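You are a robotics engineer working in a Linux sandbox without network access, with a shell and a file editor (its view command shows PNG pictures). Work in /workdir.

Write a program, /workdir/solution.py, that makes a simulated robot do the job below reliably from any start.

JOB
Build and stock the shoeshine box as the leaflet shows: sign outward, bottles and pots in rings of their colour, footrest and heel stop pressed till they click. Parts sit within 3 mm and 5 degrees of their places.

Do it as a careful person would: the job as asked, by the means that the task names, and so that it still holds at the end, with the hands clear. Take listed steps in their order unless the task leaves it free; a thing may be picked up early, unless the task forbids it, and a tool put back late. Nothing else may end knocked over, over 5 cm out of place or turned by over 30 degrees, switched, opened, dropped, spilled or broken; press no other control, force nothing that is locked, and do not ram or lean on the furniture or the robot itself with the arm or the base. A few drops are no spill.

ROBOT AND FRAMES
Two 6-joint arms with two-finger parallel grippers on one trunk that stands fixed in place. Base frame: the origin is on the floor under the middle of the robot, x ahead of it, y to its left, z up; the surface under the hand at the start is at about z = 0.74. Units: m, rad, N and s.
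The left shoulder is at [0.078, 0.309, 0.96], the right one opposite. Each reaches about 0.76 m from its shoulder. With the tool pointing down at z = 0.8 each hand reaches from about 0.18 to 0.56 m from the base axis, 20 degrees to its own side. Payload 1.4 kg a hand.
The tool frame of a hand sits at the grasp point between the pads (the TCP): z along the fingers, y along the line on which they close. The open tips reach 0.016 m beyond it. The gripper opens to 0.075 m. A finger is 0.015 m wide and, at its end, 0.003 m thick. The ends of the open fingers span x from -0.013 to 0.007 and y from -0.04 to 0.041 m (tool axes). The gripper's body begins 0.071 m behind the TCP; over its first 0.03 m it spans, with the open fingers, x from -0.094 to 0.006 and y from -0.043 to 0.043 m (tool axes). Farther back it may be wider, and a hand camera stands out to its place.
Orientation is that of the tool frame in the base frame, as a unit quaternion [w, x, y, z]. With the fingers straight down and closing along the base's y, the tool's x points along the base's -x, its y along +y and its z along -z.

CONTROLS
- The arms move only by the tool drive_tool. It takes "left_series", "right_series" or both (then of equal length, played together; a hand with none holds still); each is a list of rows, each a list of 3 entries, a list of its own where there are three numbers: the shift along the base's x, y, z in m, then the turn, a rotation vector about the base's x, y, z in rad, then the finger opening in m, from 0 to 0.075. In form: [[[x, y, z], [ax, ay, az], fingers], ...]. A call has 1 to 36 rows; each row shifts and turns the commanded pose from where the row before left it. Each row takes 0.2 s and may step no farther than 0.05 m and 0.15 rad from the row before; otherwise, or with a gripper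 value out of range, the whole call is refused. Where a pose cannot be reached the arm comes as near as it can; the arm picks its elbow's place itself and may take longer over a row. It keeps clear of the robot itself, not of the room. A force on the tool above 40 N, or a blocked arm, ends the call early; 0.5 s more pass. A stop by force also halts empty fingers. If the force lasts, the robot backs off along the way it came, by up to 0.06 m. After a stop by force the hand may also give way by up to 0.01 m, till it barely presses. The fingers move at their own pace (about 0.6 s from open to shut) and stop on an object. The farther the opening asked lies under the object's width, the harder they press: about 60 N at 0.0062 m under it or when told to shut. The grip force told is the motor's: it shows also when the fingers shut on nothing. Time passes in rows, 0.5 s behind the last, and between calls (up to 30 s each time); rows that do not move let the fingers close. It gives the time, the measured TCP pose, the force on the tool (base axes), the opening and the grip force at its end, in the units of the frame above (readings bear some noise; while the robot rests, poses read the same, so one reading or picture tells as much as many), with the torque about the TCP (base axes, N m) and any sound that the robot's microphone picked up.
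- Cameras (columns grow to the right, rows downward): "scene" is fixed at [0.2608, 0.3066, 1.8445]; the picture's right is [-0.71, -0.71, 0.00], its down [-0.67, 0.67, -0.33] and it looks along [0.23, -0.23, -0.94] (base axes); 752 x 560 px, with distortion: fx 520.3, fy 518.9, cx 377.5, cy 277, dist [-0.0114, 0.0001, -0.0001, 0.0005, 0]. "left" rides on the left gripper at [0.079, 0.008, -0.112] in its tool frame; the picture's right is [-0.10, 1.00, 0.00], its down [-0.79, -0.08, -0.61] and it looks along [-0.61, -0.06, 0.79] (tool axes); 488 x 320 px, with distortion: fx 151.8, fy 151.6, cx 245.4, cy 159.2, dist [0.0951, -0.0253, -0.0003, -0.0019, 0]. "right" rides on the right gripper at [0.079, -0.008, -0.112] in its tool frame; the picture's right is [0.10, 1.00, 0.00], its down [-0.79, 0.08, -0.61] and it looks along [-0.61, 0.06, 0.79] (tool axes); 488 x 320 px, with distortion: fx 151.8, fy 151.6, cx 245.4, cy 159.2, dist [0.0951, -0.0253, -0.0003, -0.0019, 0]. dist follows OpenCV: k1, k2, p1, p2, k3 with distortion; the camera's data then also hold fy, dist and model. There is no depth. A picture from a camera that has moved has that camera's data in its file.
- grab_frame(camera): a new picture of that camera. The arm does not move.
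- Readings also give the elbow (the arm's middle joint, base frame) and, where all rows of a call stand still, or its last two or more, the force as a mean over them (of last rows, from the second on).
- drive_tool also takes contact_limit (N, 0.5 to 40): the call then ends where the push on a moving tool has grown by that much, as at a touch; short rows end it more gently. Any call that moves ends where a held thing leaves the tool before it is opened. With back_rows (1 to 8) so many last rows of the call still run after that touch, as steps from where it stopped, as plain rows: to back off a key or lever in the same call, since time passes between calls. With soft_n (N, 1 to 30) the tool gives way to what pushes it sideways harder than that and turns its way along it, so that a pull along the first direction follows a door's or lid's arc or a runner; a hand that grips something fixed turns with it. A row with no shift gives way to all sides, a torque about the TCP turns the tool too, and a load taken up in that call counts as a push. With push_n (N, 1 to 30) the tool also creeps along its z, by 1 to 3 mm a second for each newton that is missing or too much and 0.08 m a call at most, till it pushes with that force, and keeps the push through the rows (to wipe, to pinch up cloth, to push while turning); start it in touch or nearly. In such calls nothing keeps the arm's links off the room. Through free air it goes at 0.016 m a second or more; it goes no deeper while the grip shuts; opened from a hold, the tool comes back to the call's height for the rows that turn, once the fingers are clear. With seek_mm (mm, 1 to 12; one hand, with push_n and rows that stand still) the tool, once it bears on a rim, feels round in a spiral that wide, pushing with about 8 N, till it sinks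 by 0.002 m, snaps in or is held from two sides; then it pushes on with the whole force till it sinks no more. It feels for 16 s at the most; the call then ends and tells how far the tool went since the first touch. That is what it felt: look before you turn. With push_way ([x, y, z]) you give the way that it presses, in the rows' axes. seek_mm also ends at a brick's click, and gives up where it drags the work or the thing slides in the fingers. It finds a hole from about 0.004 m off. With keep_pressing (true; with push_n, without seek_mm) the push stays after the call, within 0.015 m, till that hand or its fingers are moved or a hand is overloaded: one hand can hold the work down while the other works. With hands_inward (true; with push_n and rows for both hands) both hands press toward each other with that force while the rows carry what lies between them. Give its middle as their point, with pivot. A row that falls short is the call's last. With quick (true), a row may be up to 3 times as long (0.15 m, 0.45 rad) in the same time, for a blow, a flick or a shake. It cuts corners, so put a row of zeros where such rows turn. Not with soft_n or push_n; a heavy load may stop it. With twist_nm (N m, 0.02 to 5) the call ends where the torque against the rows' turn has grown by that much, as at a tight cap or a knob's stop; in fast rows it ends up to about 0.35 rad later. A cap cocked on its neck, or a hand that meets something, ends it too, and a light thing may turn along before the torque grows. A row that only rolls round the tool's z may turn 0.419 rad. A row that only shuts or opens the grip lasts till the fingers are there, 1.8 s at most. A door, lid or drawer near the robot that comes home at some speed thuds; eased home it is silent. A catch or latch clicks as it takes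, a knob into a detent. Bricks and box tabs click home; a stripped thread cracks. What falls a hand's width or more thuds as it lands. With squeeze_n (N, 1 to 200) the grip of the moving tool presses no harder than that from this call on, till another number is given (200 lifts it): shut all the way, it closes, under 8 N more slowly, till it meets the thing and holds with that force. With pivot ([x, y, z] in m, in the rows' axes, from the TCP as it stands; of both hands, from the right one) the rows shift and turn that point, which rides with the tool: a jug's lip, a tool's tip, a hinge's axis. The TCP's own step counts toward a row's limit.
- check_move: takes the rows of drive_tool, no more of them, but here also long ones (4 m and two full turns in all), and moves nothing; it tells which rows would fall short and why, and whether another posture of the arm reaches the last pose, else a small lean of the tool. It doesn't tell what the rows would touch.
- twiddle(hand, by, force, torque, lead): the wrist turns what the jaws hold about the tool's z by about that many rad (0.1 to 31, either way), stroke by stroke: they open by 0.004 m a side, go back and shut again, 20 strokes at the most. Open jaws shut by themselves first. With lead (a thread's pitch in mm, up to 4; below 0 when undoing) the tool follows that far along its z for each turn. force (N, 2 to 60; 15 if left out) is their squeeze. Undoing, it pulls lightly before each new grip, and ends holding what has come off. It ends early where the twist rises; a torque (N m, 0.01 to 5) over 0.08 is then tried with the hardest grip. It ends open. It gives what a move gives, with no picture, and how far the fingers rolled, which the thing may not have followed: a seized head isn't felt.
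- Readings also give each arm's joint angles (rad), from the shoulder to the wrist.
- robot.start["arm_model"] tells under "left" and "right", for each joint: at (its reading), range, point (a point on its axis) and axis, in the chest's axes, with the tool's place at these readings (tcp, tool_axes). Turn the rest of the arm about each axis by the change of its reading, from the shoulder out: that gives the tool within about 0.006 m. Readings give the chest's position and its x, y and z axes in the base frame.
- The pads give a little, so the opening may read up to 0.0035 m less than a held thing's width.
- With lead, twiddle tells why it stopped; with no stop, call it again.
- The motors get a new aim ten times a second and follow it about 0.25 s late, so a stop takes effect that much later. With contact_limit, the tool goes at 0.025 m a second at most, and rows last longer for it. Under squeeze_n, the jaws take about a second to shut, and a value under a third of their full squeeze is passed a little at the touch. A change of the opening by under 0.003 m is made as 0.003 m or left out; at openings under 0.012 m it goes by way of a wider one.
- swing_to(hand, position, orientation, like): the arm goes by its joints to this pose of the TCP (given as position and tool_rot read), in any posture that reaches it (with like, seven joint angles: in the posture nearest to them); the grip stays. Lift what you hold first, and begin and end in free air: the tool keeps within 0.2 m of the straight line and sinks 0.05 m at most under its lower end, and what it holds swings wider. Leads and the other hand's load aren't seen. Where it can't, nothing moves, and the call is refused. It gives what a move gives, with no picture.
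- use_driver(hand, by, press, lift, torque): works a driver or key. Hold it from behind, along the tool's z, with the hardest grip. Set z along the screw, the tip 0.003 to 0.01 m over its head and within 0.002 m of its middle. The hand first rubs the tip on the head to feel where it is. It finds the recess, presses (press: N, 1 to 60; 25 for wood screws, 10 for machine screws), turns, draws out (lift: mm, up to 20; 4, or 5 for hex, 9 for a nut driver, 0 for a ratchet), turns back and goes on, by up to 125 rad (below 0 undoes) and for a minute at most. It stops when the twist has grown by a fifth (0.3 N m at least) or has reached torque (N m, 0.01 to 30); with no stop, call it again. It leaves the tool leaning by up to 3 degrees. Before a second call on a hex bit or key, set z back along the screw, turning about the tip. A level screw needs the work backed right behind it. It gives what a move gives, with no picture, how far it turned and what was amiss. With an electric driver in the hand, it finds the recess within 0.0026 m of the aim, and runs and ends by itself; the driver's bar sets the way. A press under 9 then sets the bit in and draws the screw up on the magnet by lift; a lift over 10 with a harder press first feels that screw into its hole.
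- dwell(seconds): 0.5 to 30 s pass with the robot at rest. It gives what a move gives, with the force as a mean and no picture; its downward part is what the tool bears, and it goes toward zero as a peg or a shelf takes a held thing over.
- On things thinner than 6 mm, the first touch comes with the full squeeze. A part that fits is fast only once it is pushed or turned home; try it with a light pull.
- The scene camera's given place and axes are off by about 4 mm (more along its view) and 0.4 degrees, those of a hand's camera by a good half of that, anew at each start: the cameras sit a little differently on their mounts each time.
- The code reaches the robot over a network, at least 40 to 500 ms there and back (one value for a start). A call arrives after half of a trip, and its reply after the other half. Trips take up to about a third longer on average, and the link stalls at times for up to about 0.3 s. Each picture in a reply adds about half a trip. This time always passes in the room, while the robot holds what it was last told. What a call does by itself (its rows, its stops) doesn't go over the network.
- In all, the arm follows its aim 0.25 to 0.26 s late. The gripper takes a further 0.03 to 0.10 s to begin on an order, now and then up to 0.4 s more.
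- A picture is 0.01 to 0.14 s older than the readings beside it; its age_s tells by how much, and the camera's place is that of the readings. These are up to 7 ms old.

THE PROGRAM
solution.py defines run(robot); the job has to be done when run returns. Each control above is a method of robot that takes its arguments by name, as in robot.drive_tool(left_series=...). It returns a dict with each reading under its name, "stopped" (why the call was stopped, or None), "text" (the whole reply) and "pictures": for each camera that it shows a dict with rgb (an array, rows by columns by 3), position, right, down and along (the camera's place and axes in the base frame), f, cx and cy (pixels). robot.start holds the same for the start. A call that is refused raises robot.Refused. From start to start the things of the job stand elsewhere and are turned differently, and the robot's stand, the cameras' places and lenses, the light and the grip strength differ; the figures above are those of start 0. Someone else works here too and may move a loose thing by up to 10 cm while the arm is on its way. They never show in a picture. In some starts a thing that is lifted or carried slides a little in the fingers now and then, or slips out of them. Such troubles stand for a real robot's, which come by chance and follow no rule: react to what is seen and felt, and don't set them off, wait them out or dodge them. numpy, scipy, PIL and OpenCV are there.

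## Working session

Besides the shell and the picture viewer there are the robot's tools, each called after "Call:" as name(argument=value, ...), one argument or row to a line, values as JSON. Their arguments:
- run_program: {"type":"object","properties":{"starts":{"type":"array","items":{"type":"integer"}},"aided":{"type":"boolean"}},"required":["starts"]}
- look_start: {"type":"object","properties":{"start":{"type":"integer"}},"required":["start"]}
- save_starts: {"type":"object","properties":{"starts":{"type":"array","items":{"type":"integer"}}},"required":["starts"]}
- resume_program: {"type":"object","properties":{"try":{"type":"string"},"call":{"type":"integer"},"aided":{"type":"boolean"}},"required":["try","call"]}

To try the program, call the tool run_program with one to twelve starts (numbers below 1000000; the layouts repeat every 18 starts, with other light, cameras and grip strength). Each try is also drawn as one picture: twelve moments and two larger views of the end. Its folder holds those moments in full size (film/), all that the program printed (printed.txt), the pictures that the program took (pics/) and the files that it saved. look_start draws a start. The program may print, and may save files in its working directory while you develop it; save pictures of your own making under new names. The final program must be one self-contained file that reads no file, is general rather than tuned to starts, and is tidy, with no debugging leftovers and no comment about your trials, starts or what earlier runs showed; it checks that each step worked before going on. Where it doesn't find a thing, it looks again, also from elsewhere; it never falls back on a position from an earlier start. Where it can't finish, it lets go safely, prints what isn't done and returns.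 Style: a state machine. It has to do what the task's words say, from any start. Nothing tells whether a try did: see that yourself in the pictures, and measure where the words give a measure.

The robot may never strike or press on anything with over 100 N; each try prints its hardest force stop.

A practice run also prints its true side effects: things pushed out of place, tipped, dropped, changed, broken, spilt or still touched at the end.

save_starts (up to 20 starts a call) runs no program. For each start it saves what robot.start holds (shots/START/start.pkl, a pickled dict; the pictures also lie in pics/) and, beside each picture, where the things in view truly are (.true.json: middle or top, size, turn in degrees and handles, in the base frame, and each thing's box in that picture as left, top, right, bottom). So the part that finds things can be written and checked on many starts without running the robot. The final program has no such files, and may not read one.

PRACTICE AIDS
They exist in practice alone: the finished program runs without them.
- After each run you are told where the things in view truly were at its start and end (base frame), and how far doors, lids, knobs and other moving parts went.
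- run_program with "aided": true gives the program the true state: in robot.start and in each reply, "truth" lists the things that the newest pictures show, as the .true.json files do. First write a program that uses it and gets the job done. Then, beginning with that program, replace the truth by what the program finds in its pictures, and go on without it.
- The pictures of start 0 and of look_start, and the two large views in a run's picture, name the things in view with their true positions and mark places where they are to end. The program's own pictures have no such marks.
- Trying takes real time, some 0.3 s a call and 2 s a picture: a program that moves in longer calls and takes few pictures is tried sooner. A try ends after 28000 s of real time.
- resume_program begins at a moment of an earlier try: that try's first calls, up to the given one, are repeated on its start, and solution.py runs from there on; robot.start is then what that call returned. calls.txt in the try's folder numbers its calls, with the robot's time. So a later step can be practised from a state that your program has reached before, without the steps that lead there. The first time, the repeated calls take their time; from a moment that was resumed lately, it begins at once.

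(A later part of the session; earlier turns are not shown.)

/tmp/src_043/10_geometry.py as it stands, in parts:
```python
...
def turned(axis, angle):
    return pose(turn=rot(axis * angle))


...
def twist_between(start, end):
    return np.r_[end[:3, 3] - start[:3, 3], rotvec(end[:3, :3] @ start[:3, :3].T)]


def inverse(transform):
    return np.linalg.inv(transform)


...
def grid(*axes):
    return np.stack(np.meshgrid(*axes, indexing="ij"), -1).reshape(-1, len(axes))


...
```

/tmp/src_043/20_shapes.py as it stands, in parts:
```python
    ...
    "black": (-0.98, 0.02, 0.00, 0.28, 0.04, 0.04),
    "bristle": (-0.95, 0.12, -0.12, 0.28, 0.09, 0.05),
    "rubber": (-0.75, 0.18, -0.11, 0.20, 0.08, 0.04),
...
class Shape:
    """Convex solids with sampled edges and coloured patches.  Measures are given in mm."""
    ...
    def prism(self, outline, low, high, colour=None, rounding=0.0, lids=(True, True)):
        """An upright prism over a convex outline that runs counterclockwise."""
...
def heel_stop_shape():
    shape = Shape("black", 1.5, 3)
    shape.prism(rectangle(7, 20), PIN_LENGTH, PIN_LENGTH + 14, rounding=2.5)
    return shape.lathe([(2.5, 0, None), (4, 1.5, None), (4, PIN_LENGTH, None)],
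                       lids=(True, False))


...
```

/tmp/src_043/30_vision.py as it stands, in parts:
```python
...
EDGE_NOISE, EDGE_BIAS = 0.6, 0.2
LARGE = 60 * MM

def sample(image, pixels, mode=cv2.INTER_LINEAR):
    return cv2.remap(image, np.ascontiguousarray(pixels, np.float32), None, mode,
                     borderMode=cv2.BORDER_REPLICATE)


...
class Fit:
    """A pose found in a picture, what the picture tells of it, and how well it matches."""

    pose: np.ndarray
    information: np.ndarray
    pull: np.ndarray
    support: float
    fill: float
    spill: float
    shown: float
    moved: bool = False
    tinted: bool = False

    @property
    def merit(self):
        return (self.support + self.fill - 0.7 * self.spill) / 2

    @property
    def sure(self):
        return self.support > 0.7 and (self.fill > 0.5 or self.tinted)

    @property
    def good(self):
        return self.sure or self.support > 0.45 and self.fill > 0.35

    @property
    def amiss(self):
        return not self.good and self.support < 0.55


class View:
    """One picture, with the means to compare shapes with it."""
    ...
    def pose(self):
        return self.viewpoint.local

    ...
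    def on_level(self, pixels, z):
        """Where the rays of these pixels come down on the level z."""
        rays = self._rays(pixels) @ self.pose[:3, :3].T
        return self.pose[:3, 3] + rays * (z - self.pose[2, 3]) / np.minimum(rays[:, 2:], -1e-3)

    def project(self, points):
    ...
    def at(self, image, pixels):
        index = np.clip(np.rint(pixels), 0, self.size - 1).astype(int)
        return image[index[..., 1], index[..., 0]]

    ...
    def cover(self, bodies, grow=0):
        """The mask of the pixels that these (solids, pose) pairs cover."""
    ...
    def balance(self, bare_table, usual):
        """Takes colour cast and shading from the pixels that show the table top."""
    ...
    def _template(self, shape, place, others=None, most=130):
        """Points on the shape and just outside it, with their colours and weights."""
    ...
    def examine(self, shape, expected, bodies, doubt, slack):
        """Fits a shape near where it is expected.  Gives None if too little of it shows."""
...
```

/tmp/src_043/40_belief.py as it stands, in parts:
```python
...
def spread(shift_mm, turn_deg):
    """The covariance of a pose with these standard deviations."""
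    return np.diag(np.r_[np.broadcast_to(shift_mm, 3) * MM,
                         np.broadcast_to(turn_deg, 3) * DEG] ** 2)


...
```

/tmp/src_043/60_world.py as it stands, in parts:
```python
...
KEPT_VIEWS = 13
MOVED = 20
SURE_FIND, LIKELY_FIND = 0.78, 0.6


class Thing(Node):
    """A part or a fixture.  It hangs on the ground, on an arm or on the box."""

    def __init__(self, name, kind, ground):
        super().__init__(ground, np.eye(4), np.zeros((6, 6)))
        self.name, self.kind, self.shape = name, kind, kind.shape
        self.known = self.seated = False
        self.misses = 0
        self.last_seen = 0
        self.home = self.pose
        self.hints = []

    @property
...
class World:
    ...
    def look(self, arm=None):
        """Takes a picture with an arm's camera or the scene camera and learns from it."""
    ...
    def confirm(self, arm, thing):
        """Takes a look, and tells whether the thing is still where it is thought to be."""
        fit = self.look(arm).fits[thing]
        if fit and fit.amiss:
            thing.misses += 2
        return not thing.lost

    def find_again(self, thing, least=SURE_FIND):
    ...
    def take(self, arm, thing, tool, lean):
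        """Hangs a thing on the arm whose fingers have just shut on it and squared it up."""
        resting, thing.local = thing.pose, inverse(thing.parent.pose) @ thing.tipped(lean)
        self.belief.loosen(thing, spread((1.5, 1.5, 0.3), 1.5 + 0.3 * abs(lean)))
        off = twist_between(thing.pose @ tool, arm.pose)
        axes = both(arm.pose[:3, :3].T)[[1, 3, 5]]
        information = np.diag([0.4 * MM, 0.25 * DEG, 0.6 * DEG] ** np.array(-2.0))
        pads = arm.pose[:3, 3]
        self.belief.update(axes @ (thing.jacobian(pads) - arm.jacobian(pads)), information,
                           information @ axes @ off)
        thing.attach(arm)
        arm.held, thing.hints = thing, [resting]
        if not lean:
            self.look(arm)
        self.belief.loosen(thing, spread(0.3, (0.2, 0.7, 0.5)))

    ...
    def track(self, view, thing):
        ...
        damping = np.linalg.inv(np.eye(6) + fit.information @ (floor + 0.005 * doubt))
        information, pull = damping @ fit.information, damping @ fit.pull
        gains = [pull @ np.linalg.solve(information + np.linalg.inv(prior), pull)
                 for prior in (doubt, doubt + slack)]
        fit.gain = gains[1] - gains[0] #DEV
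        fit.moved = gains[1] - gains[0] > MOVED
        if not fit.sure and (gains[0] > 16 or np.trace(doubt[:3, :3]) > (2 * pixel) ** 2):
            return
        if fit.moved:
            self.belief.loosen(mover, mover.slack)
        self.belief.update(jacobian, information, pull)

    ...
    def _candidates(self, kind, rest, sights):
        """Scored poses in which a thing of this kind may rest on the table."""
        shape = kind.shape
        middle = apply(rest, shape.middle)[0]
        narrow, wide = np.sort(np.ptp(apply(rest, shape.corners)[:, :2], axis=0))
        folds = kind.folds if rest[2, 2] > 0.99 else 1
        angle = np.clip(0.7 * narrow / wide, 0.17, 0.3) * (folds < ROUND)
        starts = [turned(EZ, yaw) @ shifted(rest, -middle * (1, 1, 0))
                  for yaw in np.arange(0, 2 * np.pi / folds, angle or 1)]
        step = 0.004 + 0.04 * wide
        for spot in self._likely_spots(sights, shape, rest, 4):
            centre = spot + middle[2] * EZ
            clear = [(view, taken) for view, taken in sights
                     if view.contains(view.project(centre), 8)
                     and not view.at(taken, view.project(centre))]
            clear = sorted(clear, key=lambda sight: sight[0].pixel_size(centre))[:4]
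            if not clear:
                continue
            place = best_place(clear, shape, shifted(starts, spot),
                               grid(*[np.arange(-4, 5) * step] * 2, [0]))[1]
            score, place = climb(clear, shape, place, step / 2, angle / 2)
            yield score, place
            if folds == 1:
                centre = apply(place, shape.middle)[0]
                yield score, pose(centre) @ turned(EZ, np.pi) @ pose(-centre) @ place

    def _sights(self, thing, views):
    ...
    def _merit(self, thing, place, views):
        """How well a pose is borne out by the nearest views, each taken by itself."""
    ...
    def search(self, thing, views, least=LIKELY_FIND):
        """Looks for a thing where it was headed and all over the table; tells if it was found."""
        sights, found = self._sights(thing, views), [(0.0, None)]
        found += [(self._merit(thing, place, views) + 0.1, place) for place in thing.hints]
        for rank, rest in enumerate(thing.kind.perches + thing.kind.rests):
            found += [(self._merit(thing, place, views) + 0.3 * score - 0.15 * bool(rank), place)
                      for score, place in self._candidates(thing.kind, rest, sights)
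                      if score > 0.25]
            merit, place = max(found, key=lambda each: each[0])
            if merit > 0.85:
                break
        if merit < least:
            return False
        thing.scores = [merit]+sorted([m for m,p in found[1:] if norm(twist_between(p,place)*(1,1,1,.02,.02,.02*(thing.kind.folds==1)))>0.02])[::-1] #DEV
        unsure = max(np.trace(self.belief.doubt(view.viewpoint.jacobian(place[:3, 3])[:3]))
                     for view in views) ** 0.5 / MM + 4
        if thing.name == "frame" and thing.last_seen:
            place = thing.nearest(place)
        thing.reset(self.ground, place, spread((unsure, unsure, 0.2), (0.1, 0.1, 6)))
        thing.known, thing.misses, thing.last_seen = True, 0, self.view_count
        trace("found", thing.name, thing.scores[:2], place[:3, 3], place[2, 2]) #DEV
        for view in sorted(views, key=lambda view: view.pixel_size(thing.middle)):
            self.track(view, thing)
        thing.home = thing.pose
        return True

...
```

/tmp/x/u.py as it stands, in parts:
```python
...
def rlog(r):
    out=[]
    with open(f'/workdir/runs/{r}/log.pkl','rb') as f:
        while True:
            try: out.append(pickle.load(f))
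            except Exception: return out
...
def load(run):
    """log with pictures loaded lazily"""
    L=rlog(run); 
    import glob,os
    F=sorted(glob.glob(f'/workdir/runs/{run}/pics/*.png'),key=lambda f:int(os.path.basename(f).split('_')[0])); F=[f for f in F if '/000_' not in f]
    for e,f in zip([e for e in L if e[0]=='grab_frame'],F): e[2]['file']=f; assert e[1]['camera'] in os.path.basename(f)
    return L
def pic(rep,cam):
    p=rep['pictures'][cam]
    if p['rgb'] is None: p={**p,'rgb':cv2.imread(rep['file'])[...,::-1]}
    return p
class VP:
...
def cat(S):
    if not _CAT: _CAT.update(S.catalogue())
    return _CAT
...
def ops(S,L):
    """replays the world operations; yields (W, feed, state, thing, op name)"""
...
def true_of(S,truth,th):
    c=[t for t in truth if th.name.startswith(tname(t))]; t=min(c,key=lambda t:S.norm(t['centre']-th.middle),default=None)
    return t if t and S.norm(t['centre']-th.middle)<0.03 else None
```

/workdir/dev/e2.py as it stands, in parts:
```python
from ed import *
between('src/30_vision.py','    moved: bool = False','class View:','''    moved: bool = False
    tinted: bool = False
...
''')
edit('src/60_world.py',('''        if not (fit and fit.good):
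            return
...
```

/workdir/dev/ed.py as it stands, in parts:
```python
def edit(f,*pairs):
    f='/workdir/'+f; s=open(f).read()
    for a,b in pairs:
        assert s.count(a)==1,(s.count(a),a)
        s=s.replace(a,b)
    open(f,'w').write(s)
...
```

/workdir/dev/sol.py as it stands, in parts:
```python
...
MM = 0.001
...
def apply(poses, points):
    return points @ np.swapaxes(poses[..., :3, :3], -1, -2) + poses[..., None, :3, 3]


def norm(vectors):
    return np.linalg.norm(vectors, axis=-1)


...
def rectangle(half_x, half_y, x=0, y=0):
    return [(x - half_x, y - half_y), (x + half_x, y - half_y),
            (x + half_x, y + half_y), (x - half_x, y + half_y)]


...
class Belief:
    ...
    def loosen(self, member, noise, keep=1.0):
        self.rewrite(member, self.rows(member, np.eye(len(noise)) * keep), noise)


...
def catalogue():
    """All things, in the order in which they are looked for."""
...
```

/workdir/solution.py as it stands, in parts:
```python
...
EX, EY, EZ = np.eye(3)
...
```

```bash
cd /workdir/dev && export OMP_NUM_THREADS=1 OPENBLAS_NUM_THREADS=1 && cat > hf.py <<'EOF'
# colour features of the held heel stop
from u import *; import glob, sol as S
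name=sys.argv[1]; C=cat(S)
for run in [r.split('/')[-1] for a in sys.argv[2:] for r in sorted(glob.glob(f'/workdir/runs/{a}*'))]:
    L=load(run); held=None; grey={}; F={'own':[],'W':[]}; rep=None
    for k,kw,e in L:
        if k=='op' and e['name']=='take': held=e['args'][1][1]; side=e['args'][0][1]
        if k=='op' and e['name'] in('leave','lose'): held=None
        if k=='grab_frame': rep=e; cam=kw['camera']
        if k=='belief' and cam!='scene' and (held==name or e['n']<30):
            v=S.View(pic(rep,cam),VP(e['cam']),0); px=S.grid(*[np.arange(4,s,6) for s in v.size]); sp=v.on_level(px,S.TABLE_Z)[:,:2]
            bare=((sp>(.24,-.46))&(sp<(.68,.6))).all(1)&~v.at(v.cover([(C[m].shape.solids,P) for m,P in e['things'].items()],3),px)
            grey[cam]=v.balance(px[bare],grey.get(cam))
            f=e['fits'].get(name)
            if held==name and f and f[1]>.4:
                inner=v._template(C[name].shape,f[0])[0]; p=v.project(inner)
                F['own' if cam==side else 'W'].append([np.median(S.sample(x,p)) for x in v.features]+[*np.median(S.sample(v.rgb,p)[:,0],0)])
    print(run[1:3]+run[9:],*[(k,) and f'{k} {np.median(x,0)}' for k,x in F.items() if x], 'min',np.min(F['own'],0)[0].round(2))
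EOF
python hf.py "heel stop" 034 043
```

```text
3467 own [-1.51  0.07 -0.07 16.44 15.12 11.86] W [-0.95  0.03  0.   40.67 37.31 31.26] min -1.67
3469 own [-1.82  0.08 -0.09 15.05 11.98  8.75] W [-1.15  0.04 -0.02 31.18 26.94 22.96] min -1.89
3470 own [-1.66  0.07 -0.01 11.93  8.93  6.03] W [-1.37  0.05 -0.05 19.88 17.95 13.51] min -1.79
3471 own [-1.86  0.09 -0.09 20.25 16.11 10.71] W [-0.91  0.04 -0.01 39.59 34.6  28.2 ] min -2.07
3472 own [-1.78  0.06 -0.02 10.32  7.82  4.54] W [-1.32  0.05 -0.06 28.58 24.28 18.05] min -1.99
3473 own [-1.24  0.01  0.03 27.88 24.66 20.9 ] W [-1.48  0.08 -0.08 33.58 25.42 17.42] min -2.1
3474 own [-1.48  0.02 -0.02 26.35 19.58 10.81] W [-1.    0.03 -0.01 52.7  45.63 37.48] min -1.9
3475 own [-1.85  0.16 -0.08 24.25 16.19  8.84] W [-0.98  0.04  0.   51.71 47.12 39.36] min -2.05
3476 own [-1.94  0.09 -0.08 12.78  9.92  6.78] W [-0.98  0.04 -0.02 52.12 43.49 34.62] min -2.09
3477 own [-1.8   0.08 -0.1  18.12 14.09  9.26] W [-1.55  0.08 -0.08 30.62 24.84 18.9 ] min -1.87
3478 own [-1.07  0.02  0.02 35.66 31.5  26.59] W [-1.7   0.07 -0.06 23.03 15.39 10.06] min -1.84
3484 own [-1.72  0.09 -0.04 13.04  8.78  5.14] W [-1.09  0.04 -0.01 44.18 37.23 29.27] min -1.86
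43103 own [-1.63  0.07 -0.04 20.08 16.08 11.45] W [-1.07  0.06 -0.06 49.62 40.9  33.69] min -1.85
43112 own [-1.87  0.1  -0.14 19.73 13.74  7.18] W [-1.03  0.04 -0.02 57.2  48.52 38.37] min -1.97
43113 own [-1.8   0.03 -0.01 10.53  8.28  5.68] W [-1.53  0.07 -0.05 22.12 17.96 13.57] min -1.93
43114 own [-1.7   0.03 -0.04 16.25 13.89 10.64] W [-1.51  0.07 -0.05 20.49 15.   10.59] min -2.1
43115 own [-1.21  0.02  0.01 29.56 26.08 23.22] W [-1.4   0.05 -0.03 34.89 28.96 23.99] min -1.61
43116 own [-1.98  0.06 -0.02 11.14  8.08  5.26] W [-1.05  0.05 -0.06 42.77 36.66 29.32] min -2.15
43117 own [-0.91  0.01  0.04 35.88 33.84 31.89] W [-1.66  0.08 -0.04 20.82 16.83 13.26] min -1.83
43119 own [-1.97  0.08 -0.09 12.71 10.88  8.2 ] W [-1.13  0.05 -0.04 26.48 23.12 19.13] min -2.09
```

```bash
cd /workdir/dev && export OMP_NUM_THREADS=1 OPENBLAS_NUM_THREADS=1 && cat rq.py; awk '$1>=715 && $1<=740' ../runs/043_start112/calls.txt | cut -c1-70; python ov.py 043_start112 1.5 - 721 722 730 731
```

```text
# rq.py run name k n...: replays the belief and draws a thing (raw and overlay)
from u import *; import sol as S
run,name,k=sys.argv[1],sys.argv[2],float(sys.argv[3]); N=list(map(int,sys.argv[4:])); ims=[]
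for W,r,st,th,op in ops(S,load(run)):
    if r.n>max(N): break
    if r.n in N and op in('look','confirm','take'):
        t=W.things[name]; v=W.views[-1]; px=v.project(S.apply(t.pose,t.shape.corners)); box=(*np.clip(px.min(0)-12,0,v.size),*np.clip(px.max(0)+12,0,v.size))
        ims+=[draw(S,v,[],k,box),draw(S,v,[t,W.things['frame']],k,box,W)]
wr('ov',tile(ims,max(1,min(len(ims),1600//max(i.shape[1] for i in ims)))))
715 1342.5 s grab_frame
716 1345.0 s dwell
717 1345.8 s drive_tool
718 1348.0 s drive_tool
719 1349.2 s drive_tool
720 1349.3 s grab_frame
721 1350.1 s grab_frame
722 1351.1 s grab_frame
723 1357.4 s drive_tool
724 1361.6 s drive_tool
725 1361.8 s grab_frame
726 1366.4 s drive_tool
727 1366.6 s grab_frame
728 1374.8 s drive_tool
729 1375.8 s drive_tool
730 1375.9 s grab_frame
731 1376.2 s grab_frame
732 1378.1 s grab_frame
733 1379.5 s grab_frame
734 1385.8 s drive_tool
735 1386.7 s drive_tool
736 1386.9 s grab_frame
737 1389.8 s drive_tool
738 1390.0 s grab_frame
739 1391.0 s drive_tool
740 1392.4 s drive_tool
(3360, 1128, 3)
```

View /workdir/v/ov.png

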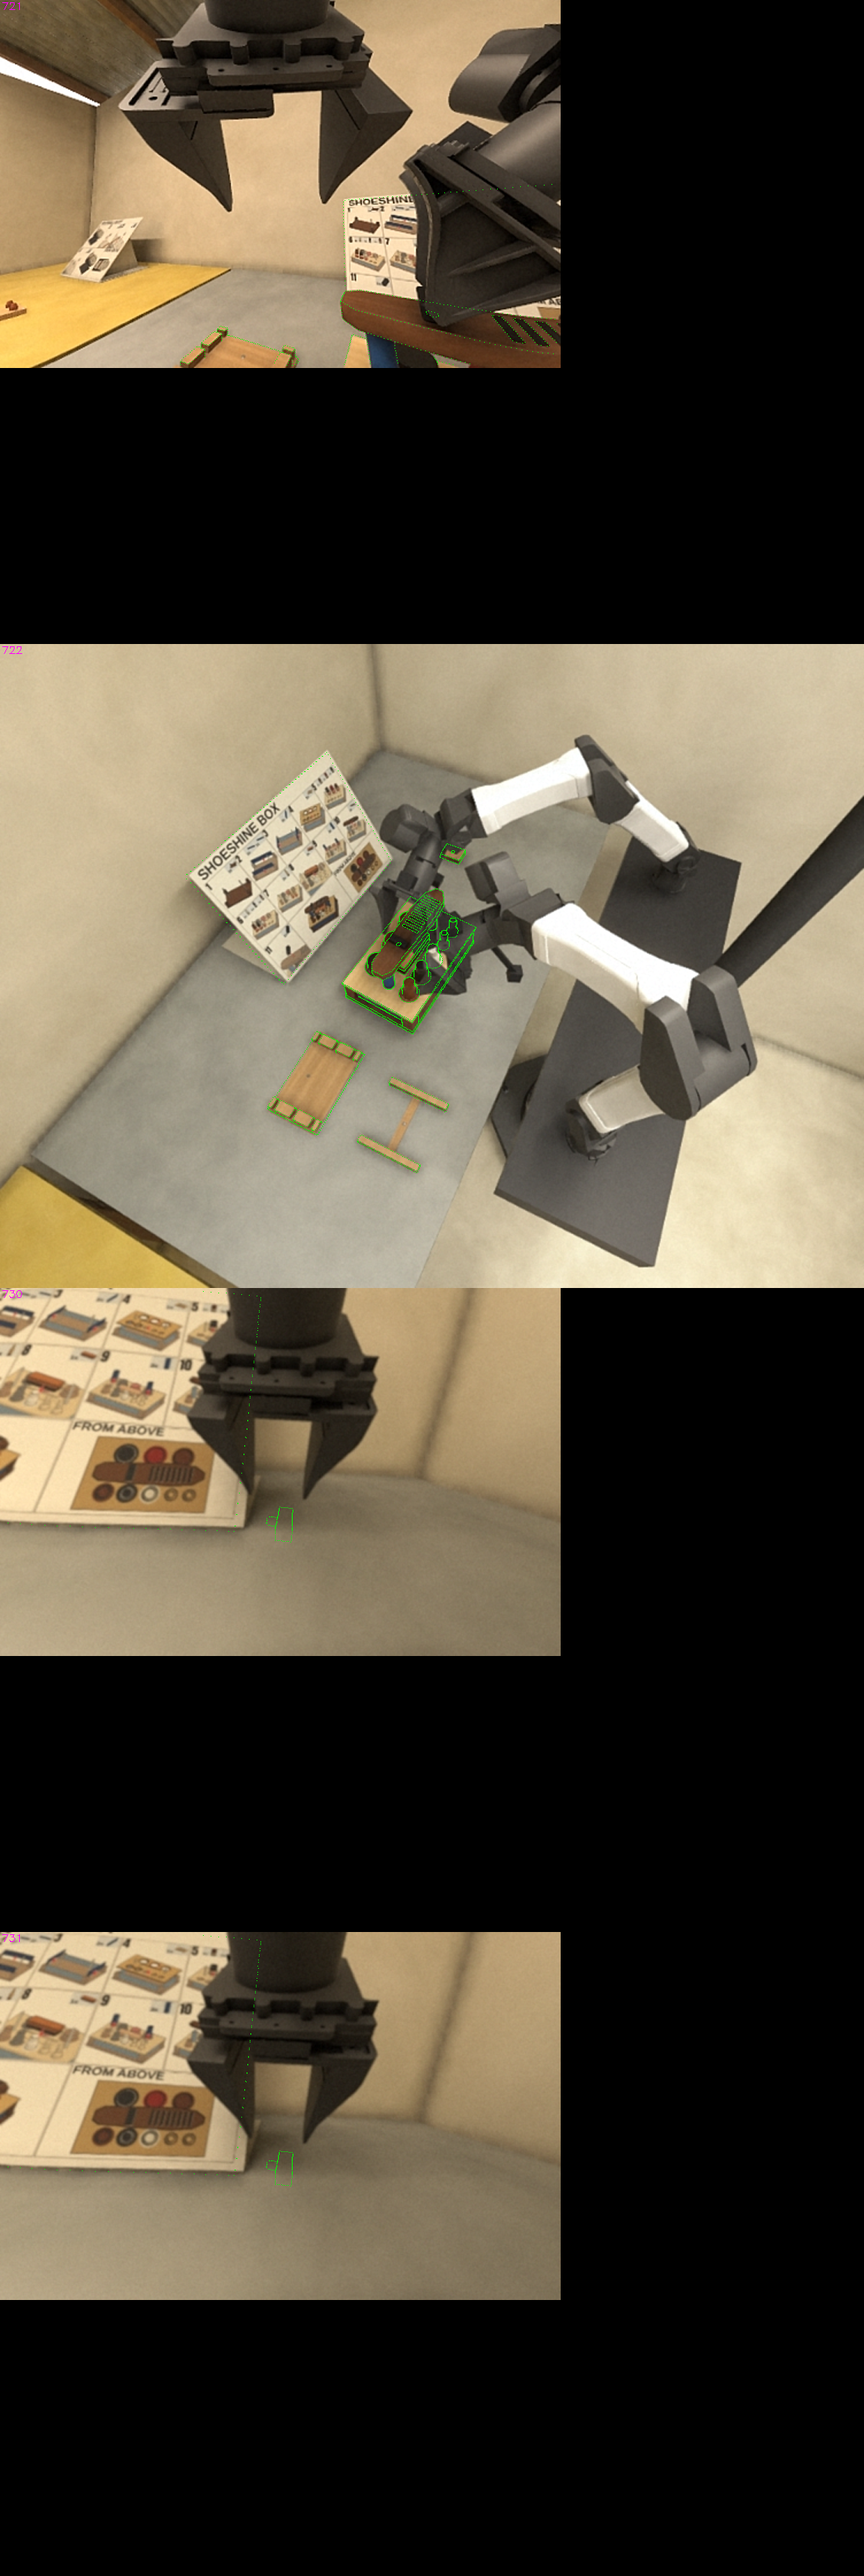

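```bash
cd /workdir/dev && export OMP_NUM_THREADS=1 OPENBLAS_NUM_THREADS=1 && cp sol.py /tmp/sol_old.py && python - <<'EOF'
from ed import *
edit('src/20_shapes.py',
 ('''    "bristle": (''','''    "ebony": (-1.40, 0.05, -0.03, 0.36, 0.06, 0.04),
    "bristle": ('''),
 ('Shape("black", 1.5, 3)\n    shape.prism(rectangle(7, 20)','Shape("ebony", 1.5, 3)\n    shape.prism(rectangle(7, 20)'))
edit('src/60_world.py',
 ('''MOVED = 20
''','''MOVED, SLIVER = 20, 0.3
'''),
 ('''        self.hints = []
''','''        self.hints, self.finds = [], []
'''),
 ('''        arm.held, thing.hints = thing, [resting]
''','''        arm.held, thing.hints, thing.finds = thing, [resting], []
'''),
 ('''        if fit.moved:
            self.belief.loosen(mover, mover.slack)
''','''        if fit.moved and fit.shown < SLIVER and thing.shape.radius < SMALL:
            return
        if fit.moved:
            self.belief.loosen(mover, mover.slack)
'''),
 ('''            found += [(self._merit(thing, place, views) + 0.3 * score - 0.15 * bool(rank), place)
''','''            found += [(self._merit(thing, place, views) + 0.3 * score - 0.15 * bool(rank)
                       - 0.1 * thing.vain_finds(place), place)
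'''),
 ('''        thing.known, thing.misses, thing.last_seen = True, 0, self.view_count
''','''        thing.known, thing.misses, thing.last_seen = True, 0, self.view_count
        thing.finds += [thing.middle] * (thing.shape.radius < LARGE)
'''),
 ('''    @property
    def slack(self):''','''    def vain_finds(self, place):
        """How often the thing was thought to lie about here, only to be lost again."""
        middle = apply(place, self.shape.middle)[0]
        return sum(norm(middle - find) < self.shape.radius for find in self.finds)

    @property
    def slack(self):'''))
edit('src/30_vision.py',('LARGE = 60 * MM','SMALL, LARGE = 30 * MM, 60 * MM'))
EOF
cd .. && cat build.sh && ./build.sh && cd dev && python -c "
import sol as S
print({k:round(v.shape.radius*1e3) for k,v in S.catalogue().items()})"
cat > he.py <<'EOF'
# he.py module run: replays and prints the heel stop's errors while held
from u import *; import importlib; sys.path.append('/tmp'); S=importlib.import_module(sys.argv[1])
for run in sys.argv[2:]:
    E=[];F=[];first=None
    for W,r,st,th,op in ops(S,load(run)):
        t=W.things['heel stop']
        if t.known and first is None:
            first=t.middle.copy()
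        if op=='lose' and th=='heel stop': break
        if op in('look','confirm','take') and t.parent in W.arms:
            v=W.views[-1]; f=v.fits.get(t); tr=true_of(S,r.truth,t); R=W.things['footrest']; tf=true_of(S,r.truth,R)
            if f: F.append((f.support,f.fill,f.good,f.moved))
            if tr and tf: E.append((S.norm(t.middle-tr['centre']-(R.middle-tf['centre']))*1e3,abs(np.degrees(np.arccos(min(1,t.pose[2,2])))-tr['tilt'])))
    print(sys.argv[1],run,first*1e3,'err',np.mean(E,0),np.max(E,0),'fit',np.mean(F,0),flush=True)
EOF
R="043_start112 034_start74 043_start119 034_start69 043_start116"; (timeout 560 python he.py sol_old $R > /tmp/a.txt 2>&1 & timeout 560 python he.py sol $R > /tmp/b.txt 2>&1; wait); cat /tmp/a.txt /tmp/b.txt
```

```text
#!/bin/bash
# usage: build.sh [dev tail files]   (no argument: the final program, lines marked #DEV stripped)
cd /workdir
(cat src/*.py; echo "trace = seen = cheat = report = lambda *a: None") > dev/sol.py
if [ -n "$1" ]; then cat src/*.py "$@" > solution.py; else cat src/*.py | grep -v '#DEV' > solution.py; fi
{'frame': 172, 'deck': 157, 'battens': 90, 'full rack': 142, 'rack': 104, 'sign panel': 115, 'long panel': 115, 'end panel 1': 68, 'end panel 2': 68, 'leaflet': 258, 'footrest': 117, 'red pot': 41, 'black pot': 41, 'brown pot': 41, 'brush': 54, 'brown bottle': 49, 'black bottle': 49, 'white bottle': 49, 'pillar 1': 37, 'pillar 2': 37, 'dauber 1': 49, 'dauber 2': 49, 'block': 34, 'heel stop': 24}
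numpy/_core/fromnumeric.py:3860: RuntimeWarning: Mean of empty slice.
  return _methods._mean(a, axis=axis, dtype=dtype,
numpy/_core/_methods.py:144: RuntimeWarning: invalid value encountered in scalar divide
  ret = ret.dtype.type(ret / rcount)
Traceback (most recent call last):
  File "/workdir/dev/he.py", line 14, in <module>
    print(sys.argv[1],run,first*1e3,'err',np.mean(E,0),np.max(E,0),'fit',np.mean(F,0),flush=True)
                                                       ~~~~~~^^^^^
ValueError: zero-size array to reduction operation maximum which has no identity
Traceback (most recent call last):
  File "/workdir/dev/he.py", line 5, in <module>
    for W,r,st,th,op in ops(S,load(run)):
                        ~~~^^^^^^^^^^^^^
  File "/workdir/dev/u.py", line 115, in ops
    try: getattr(W,rep['name'])(*map(dec,rep['args']),**{k:dec(x) for k,x in rep['kw'].items()})
         ~~~~~~~~~~~~~~~~~~~~~~^^^^^^^^^^^^^^^^^^^^^^^^^^^^^^^^^^^^^^^^^^^^^^^^^^^^^^^^^^^^^^^^^
  File "/workdir/dev/sol.py", line 1921, in find_all
    elif self.search(thing, views) and name == "deck":
         ~~~~~~~~~~~^^^^^^^^^^^^^^
  File "/workdir/dev/sol.py", line 1855, in search
    thing.finds += [thing.middle] * (thing.shape.radius < LARGE)
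                   ~~~~~~~~~~~~~~~^~~~~~~~~~~~~~~~~~~~~~~~~~~~~~
TypeError: can't multiply sequence by non-int of type 'numpy.bool'
```

```bash
cd /workdir/dev && export OMP_NUM_THREADS=1 OPENBLAS_NUM_THREADS=1 && python - <<'EOF'
from ed import *
edit('src/60_world.py',
 ('''        thing.finds += [thing.middle] * (thing.shape.radius < LARGE)
''','''        if thing.shape.radius < LARGE:
            thing.finds.append(thing.middle)
'''))
from u import *
L=rlog('043_start112')
for k,kw,e in L:
    if k=='grab_frame' and e['n'] in(698,706,712): print(e['n'],[(t['name'],t['centre']) for t in e.get('truth',[]) if t['name'] in('heel stop','footrest')],len(e.get('truth',[])))
print([ (e['name']) for k,kw,e in L if k=='op' and e['name'] in ('lose','take','forget')])
EOF
cd ..; ./build.sh; sed -n 1,60p dev/rec.py | cut -c1-200
```

```text
698 [] 16
706 [] 16
712 [] 16
['forget', 'forget', 'take', 'take', 'take', 'take', 'take', 'take', 'take', 'take', 'take', 'take', 'take', 'take', 'take', 'take', 'take', 'take', 'take', 'take', 'lose']


# ---- dev wrapper
import pickle as _pickle, time as _time, traceback as _tb
_real_run = run
_T = {}
def _fmt(a):
    if isinstance(a, (float, np.floating)): return '%.2f' % a
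    if isinstance(a, (np.ndarray, list)) and len(a) and not isinstance(a[0], str): return '[' + ' '.join('%.*f' % (1 if abs(np.asarray(a, float)).max() > 1.5 else 2, x) for x in np.ravel(a)) + ']'
    return str(a)
def trace(*a):
    r = _T['r']; r.put(('trace', {}, dict(n=r.n, a=a[:3]))) if a[0] == '==' else 0; _T['f'].write('%d %.0fs ' % (r.n, r.t) + ' '.join(_fmt(x) for x in a) + '\n'); _T['f'].flush()
_TN = {'box frame': 'frame', 'well deck': 'deck', 'buffing brush': 'brush', 'round dauber': 'dauber'}
def _true(th):
    c = [t for t in _T['r'].truth if th.name.startswith(_TN.get(t['name'], t['name'].replace(' dye', '').replace(' cream', '')))]
    t = min(c, key=lambda t: norm(t['centre'] - th.middle), default=None)
    return t if t and norm(t['centre'] - th.middle) < 0.03 else None
def report(job):
    g = job.things[job.step.guide if job.hop.final else 'frame']; a, b = _true(job.thing), _true(g)
    sd = np.sqrt(np.diag(job.world.belief.doubt(job.thing.against(g))))[:3] / MM
    f = job.world.views[-1].fits.get(job.thing)
    o = 'sd' + _fmt(sd) + (' fit %.2f' % f.support if f else ' nofit')
    if a and b: o += ' err' + _fmt((job.thing.middle - g.middle - a['centre'] + b['centre']) / MM + 1e-9) + ' tilt %s' % a['tilt']
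    return o
def cheat(job):
    t = _true(job.frame)
    if t and job.frame.pose[:2, 0] @ [np.cos(t['yaw'] * DEG), np.sin(t['yaw'] * DEG)] < 0:
        trace('CHEAT flip'); job.world.turn_round(job.frame)
def seen(world, view, arm):
    _T['r'].put(('belief', {}, dict(n=_T['r'].n, cam=view.pose, side=arm and arm.side, things={t.name: t.pose for t in world.known()}, table=world.table, stands=[a.stand.local for a in world.arms],
        arms=[(a.posture, a.gap, a.camera.local, a.errors.copy(), a.band.copy()) for a in world.arms],
        fits={t.name: (f.pose, f.support, f.fill, f.shown, f.moved) for t, f in view.fits.items() if f})))
    bad = ['%s %s%.2f/%.2f/%.2f' % (t.name, 'moved ' * int(f.moved), f.support, f.fill, f.shown) for t, f in view.fits.items() if f and (f.moved or not f.good and (f.shown > .5 or t.parent in world.ar
    if bad: trace('   view', arm and arm.side, ', '.join(bad))
def _enc(a): return ('#arm', a.side) if isinstance(a, Arm) else ('#thing', a.name) if isinstance(a, Thing) else ('#ground', 0) if isinstance(a, Ground) else a
def _wrap(name):
    f = getattr(World, name)
    def g(self, *a, **kw):
        top = not _T.get('depth'); _T['depth'] = _T.get('depth', 0) + 1
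        if top: _T['r'].put(('op', {}, dict(name=name, args=[_enc(x) for x in a], kw={k: _enc(x) for k, x in kw.items()})))
        try: return f(self, *a, **kw)
        finally: _T['depth'] -= 1
    setattr(World, name, g)
for _n in 'forget look confirm find_again find_all take leave lose turn_round pin write_off jolt slide'.split():
    if hasattr(World, _n): _wrap(_n)
class _Rec:
    def __init__(s, robot):
        s._r = robot; s.Refused = robot.Refused; s.start = robot.start; s.truth = robot.start.get('truth', []); s.t = 0
        s.f = open('log.pkl', 'wb'); s.n = 0; s.put(('start', {}, robot.start))
    def put(s, e):
        if e[0] == 'grab_frame': e = (e[0], e[1], {**e[2], 'n': s.n, 'pictures': {k: {**p, 'rgb': None} for k, p in e[2]['pictures'].items()}})
        _pickle.dump(e, s.f); s.f.flush()
    def __getattr__(s, name):
        def call(**kw):
            r = getattr(s._r, name)(**kw); s.n += 1; s.put((name, kw, r)); s.t = r.get('time_s', s.t)
            if name == 'grab_frame': s.truth = r.get('truth', [])
            else:
                x = [l for l in r['text'].split('\n') if l.strip() and not l.startswith(('left_', 'right_', 'chest', 'time_s', 'left joints', 'right joints', 'stops so far'))]
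                if x: trace('   text', ' / '.join(x)[:200])
            if s.t > _T.get('limit', 2500): raise SystemError('dev time limit')
```

```bash
cd /workdir/dev && export OMP_NUM_THREADS=1 OPENBLAS_NUM_THREADS=1 && cat > he.py <<'EOF'
# he.py module run: replays and prints the heel stop's fits while held
from u import *; import importlib; sys.path.append('/tmp'); S=importlib.import_module(sys.argv[1])
for run in sys.argv[2:]:
    T=[];F=[];first=None
    for W,r,st,th,op in ops(S,load(run)):
        t=W.things['heel stop']
        if t.known and first is None: first=t.middle.copy(); sc=t.scores[:2]
        if op in('lose','leave') and th=='heel stop': break
        if op in('look','confirm','take') and t.parent in W.arms:
            v=W.views[-1]; f=v.fits.get(t); R=W.things['footrest']
            if f: F.append((f.support,f.fill,f.good,f.moved))
            T.append(round(np.degrees(np.arccos(min(1,t.pose[2,2]))))); last=(S.inverse(R.pose)@t.pose)[:3,3]*1e3-(-40,0,8)
    print(run[1:3]+run[9:],(first*1e3).round(),np.array(sc),'fit',np.mean(F,0),'last',last.round(1),'tilt',*T[:26],flush=True)
EOF
R="043_start112 034_start74 043_start119 034_start69 043_start116"; (timeout 560 python he.py sol_old $R > /tmp/a.txt 2>&1 & timeout 560 python he.py sol $R > /tmp/b.txt 2>&1; wait); cat /tmp/a.txt; echo; cat /tmp/b.txt
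```

```text
43112 [ 372. -130.  747.] [1.09 1.02] fit [0.61 0.41 0.64 0.  ] last [-1.  -0.1  7.7] tilt 90 1 1 0 1 1 1 1 1 1 2
3474 [ 432. -199.  747.] [1.09 0.97] fit [0.58 0.69 0.75 0.25] last [ 368.4 -163.8 -133.3] tilt 89 90 90 89
43119 [ 396. -364.  747.] [1.14 1.03] fit [0.78 0.95 1.   0.  ] last [ 517.7 -199.5 -132.8] tilt 90 90 90 89 90

43112 [ 372. -130.  747.] [1.04 0.98] fit [0.74 0.59 1.   0.18] last [-0.7 -1.1  7. ] tilt 90 1 1 0 0 1 1 0 0 1 1
3474 [ 432. -199.  747.] [1.04 0.92] fit [0.83 0.86 1.   0.  ] last [ 368.4 -163.9 -133.2] tilt 89 90 90 89
43119 [ 396. -364.  747.] [1.1  0.98] fit [0.78 0.92 1.   0.  ] last [ 517.7 -199.1 -132.8] tilt 90 90 90 89 90
```

```bash
cd /workdir/dev && export OMP_NUM_THREADS=1 OPENBLAS_NUM_THREADS=1 && cat > hsv.py <<'EOF'
# survey replay: heel stop find against the logged one
from u import *; import glob, sol as S
for run in [r.split('/')[-1] for a in sys.argv[1:] for r in sorted(glob.glob(f'/workdir/runs/{a}*'))]:
    L=load(run)
    for W,r,st,th,op in ops(S,L):
        if op=='find_all': break
    t=W.things['heel stop']; P=next(e['things']['heel stop'] for k,kw,e in L if k=='belief' and 'heel stop' in e['things'])
    d=S.twist_between(t.pose,P)
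    print(run[1:3]+run[9:],t.known,np.array(t.scores[:3]),'%.1f'%(S.norm(t.middle-S.apply(P,t.shape.middle)[0])*1e3),'%.0f'%np.degrees(np.arccos(min(1,t.pose[:3,2]@P[:3,2]))),end=' | ',flush=True)
EOF
(timeout 560 python hsv.py 033 043_start11 > /tmp/a.txt 2>&1 & timeout 560 python hsv.py 034 043_start10 > /tmp/b.txt 2>&1; wait); cat /tmp/a.txt; echo; cat /tmp/b.txt
```

```text
3337 True [1.02 0.91 0.6 ] 0.1 0 | 3338 True [0.91 0.88 0.63] 0.1 0 | 3339 True [1.08 0.98 0.98] 0.3 0 | 3342 True [1.07 0.98 0.69] 0.3 0 | 335 True [1.06 0.99 0.99] 0.1 0 | 3361 True [1.04 0.93 0.65] 0.3 0 | 3362 True [1.07 0.95 0.59] 0.1 0 | 3363 True [1.08 0.89 0.57] 0.4 0 | 3364 True [1.09 0.98 0.57] 1.1 0 | 3365 True [1.08 0.95 0.62] 0.1 0 | 3366 True [0.99 0.95 0.65] 0.2 0 | 3368 True [1.09 0.96 0.55] 0.2 0 | 43112 True [1.04 0.98 0.61] 0.9 0 | 43113 True [1.1  1.02 1.02] 0.3 0 | 43114 True [1.09 0.98 0.61] 0.2 0 | 43115 True [1.02 0.93 0.65] 0.3 0 | 43116 True [1.07 0.97 0.63] 0.2 0 | 43117 True [1.12 0.93 0.65] 0.1 0 | 43119 True [1.1  0.98 0.98] 0.1 0 | 
3467 True [1.03 0.98 0.62] 0.3 0 | 3469 True [0.97 0.91 0.52] 0.2 0 | 3470 True [1.08 0.94 0.55] 0.1 0 | 3471 True [1.03 0.92 0.52] 0.0 0 | 3472 True [1.07 0.95 0.56] 0.1 0 | 3473 True [1.04 0.94 0.58] 0.1 0 | 3474 True [1.04 0.92 0.62] 0.1 0 | 3475 True [1.07 0.97 0.97] 0.3 1 | 3476 True [1.04 0.97 0.65] 0.2 0 | 3477 True [1.1  1.03 1.03] 0.1 0 | 3478 True [1.06 0.96 0.56] 0.0 1 | 3484 True [0.99 0.91 0.65] 0.8 0 | 43103 True [0.97 0.89 0.56] 0.1 0 | 
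```

```bash
cd /workdir/dev && export OMP_NUM_THREADS=1 OPENBLAS_NUM_THREADS=1 && cat > hfl.py <<'EOF'
# merit of the lying heel stop, as believed and half turned, in the close view before the grasp
from u import *; import glob, sol as S
name='heel stop'; C=cat(S); sh=C[name].shape
for run in [r.split('/')[-1] for a in sys.argv[1:] for r in sorted(glob.glob(f'/workdir/runs/{a}*'))]:
    L=load(run); grey={}; want=False
    for k,kw,e in L:
        if k=='op': want=e['name']=='confirm' and e['args'][1][1]==name
        if k=='grab_frame': rep=e; cam=kw['camera']
        if k=='belief' and cam!='scene' and (want or e['n']<30):
            v=S.View(pic(rep,cam),VP(e['cam']),0); px=S.grid(*[np.arange(4,s,6) for s in v.size]); sp=v.on_level(px,S.TABLE_Z)[:,:2]
            bare=((sp>(.24,-.46))&(sp<(.68,.6))).all(1)&~v.at(v.cover([(C[m].shape.solids,P) for m,P in e['things'].items()],3),px)
            grey[cam]=v.balance(px[bare],grey.get(cam))
            if want:
                P=e['things'][name]; c=S.apply(P,sh.middle)[0]; Q=S.pose(c)@S.turned(S.EZ,np.pi)@S.pose(-c)@P
                f=[v.examine(sh,X,[],S.spread(1,.3),S.ON_TABLE) for X in(P,Q)]
                print(run[1:3]+run[9:],*['%.2f'%x.merit if x else '-' for x in f],end=' | '); break
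EOF
python hfl.py 033 034 043
```

```text
3337 0.88 0.76 | 3338 0.90 0.77 | 3339 0.90 0.76 | 3342 0.86 0.75 | 335 0.91 0.81 | 3361 0.90 0.76 | 3362 0.88 0.75 | 3363 0.90 0.74 | 3364 0.87 0.75 | 3365 0.90 0.74 | 3366 0.77 0.70 | 3368 0.84 0.74 | 3467 0.84 0.68 | 3469 0.87 0.80 | 3470 0.91 0.76 | 3471 0.82 0.70 | 3472 0.88 0.72 | 3473 0.90 0.75 | 3474 0.90 0.79 | 3475 0.89 0.75 | 3476 0.84 0.67 | 3477 0.90 0.80 | 3478 0.87 0.75 | 3484 0.82 0.77 | 43103 0.90 0.72 | 43112 0.83 0.69 | 43113 0.90 0.82 | 43114 0.87 0.78 | 43115 0.89 0.77 | 43116 0.88 0.72 | 43117 0.89 0.74 | 43119 0.89 0.75 | 
```

```bash
cd /workdir/dev && export OMP_NUM_THREADS=1 OPENBLAS_NUM_THREADS=1 && python - <<'EOF'
from ed import *
edit('src/60_world.py',
 ('''        fit = self.look(arm).fits[thing]
        if fit and fit.amiss:
            thing.misses += 2
        return not thing.lost
''','''        view = self.look(arm)
        if (fit := view.fits[thing]) and (fit.amiss or self._lies_reversed(thing, view)):
            thing.misses += 2
        return not thing.lost

    def _lies_reversed(self, thing, view):
        """Whether a thing lies on its side and points the other way than is thought."""
        reverse = end_for_end(thing.shape, thing.pose)
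        return (abs(thing.pose[2, 2]) < 0.5 and self._merit(thing, reverse, [view])
                > self._merit(thing, thing.pose, [view]) + 0.03)
'''),
 ('''                centre = apply(place, shape.middle)[0]
                yield score, pose(centre) @ turned(EZ, np.pi) @ pose(-centre) @ place
''','''                yield score, end_for_end(shape, place)
'''),
 ('''class Thing(Node):''','''def end_for_end(shape, place):
    centre = apply(place, shape.middle)[0]
    return pose(centre) @ turned(EZ, np.pi) @ pose(-centre) @ place


class Thing(Node):'''))
EOF
cd .. && ./build.sh dev/rec.py dev/lim.py && python -m py_compile solution.py && cat dev/lim.py && cp -r src /tmp/src_044
```

```text
_T['limit']=2600
```

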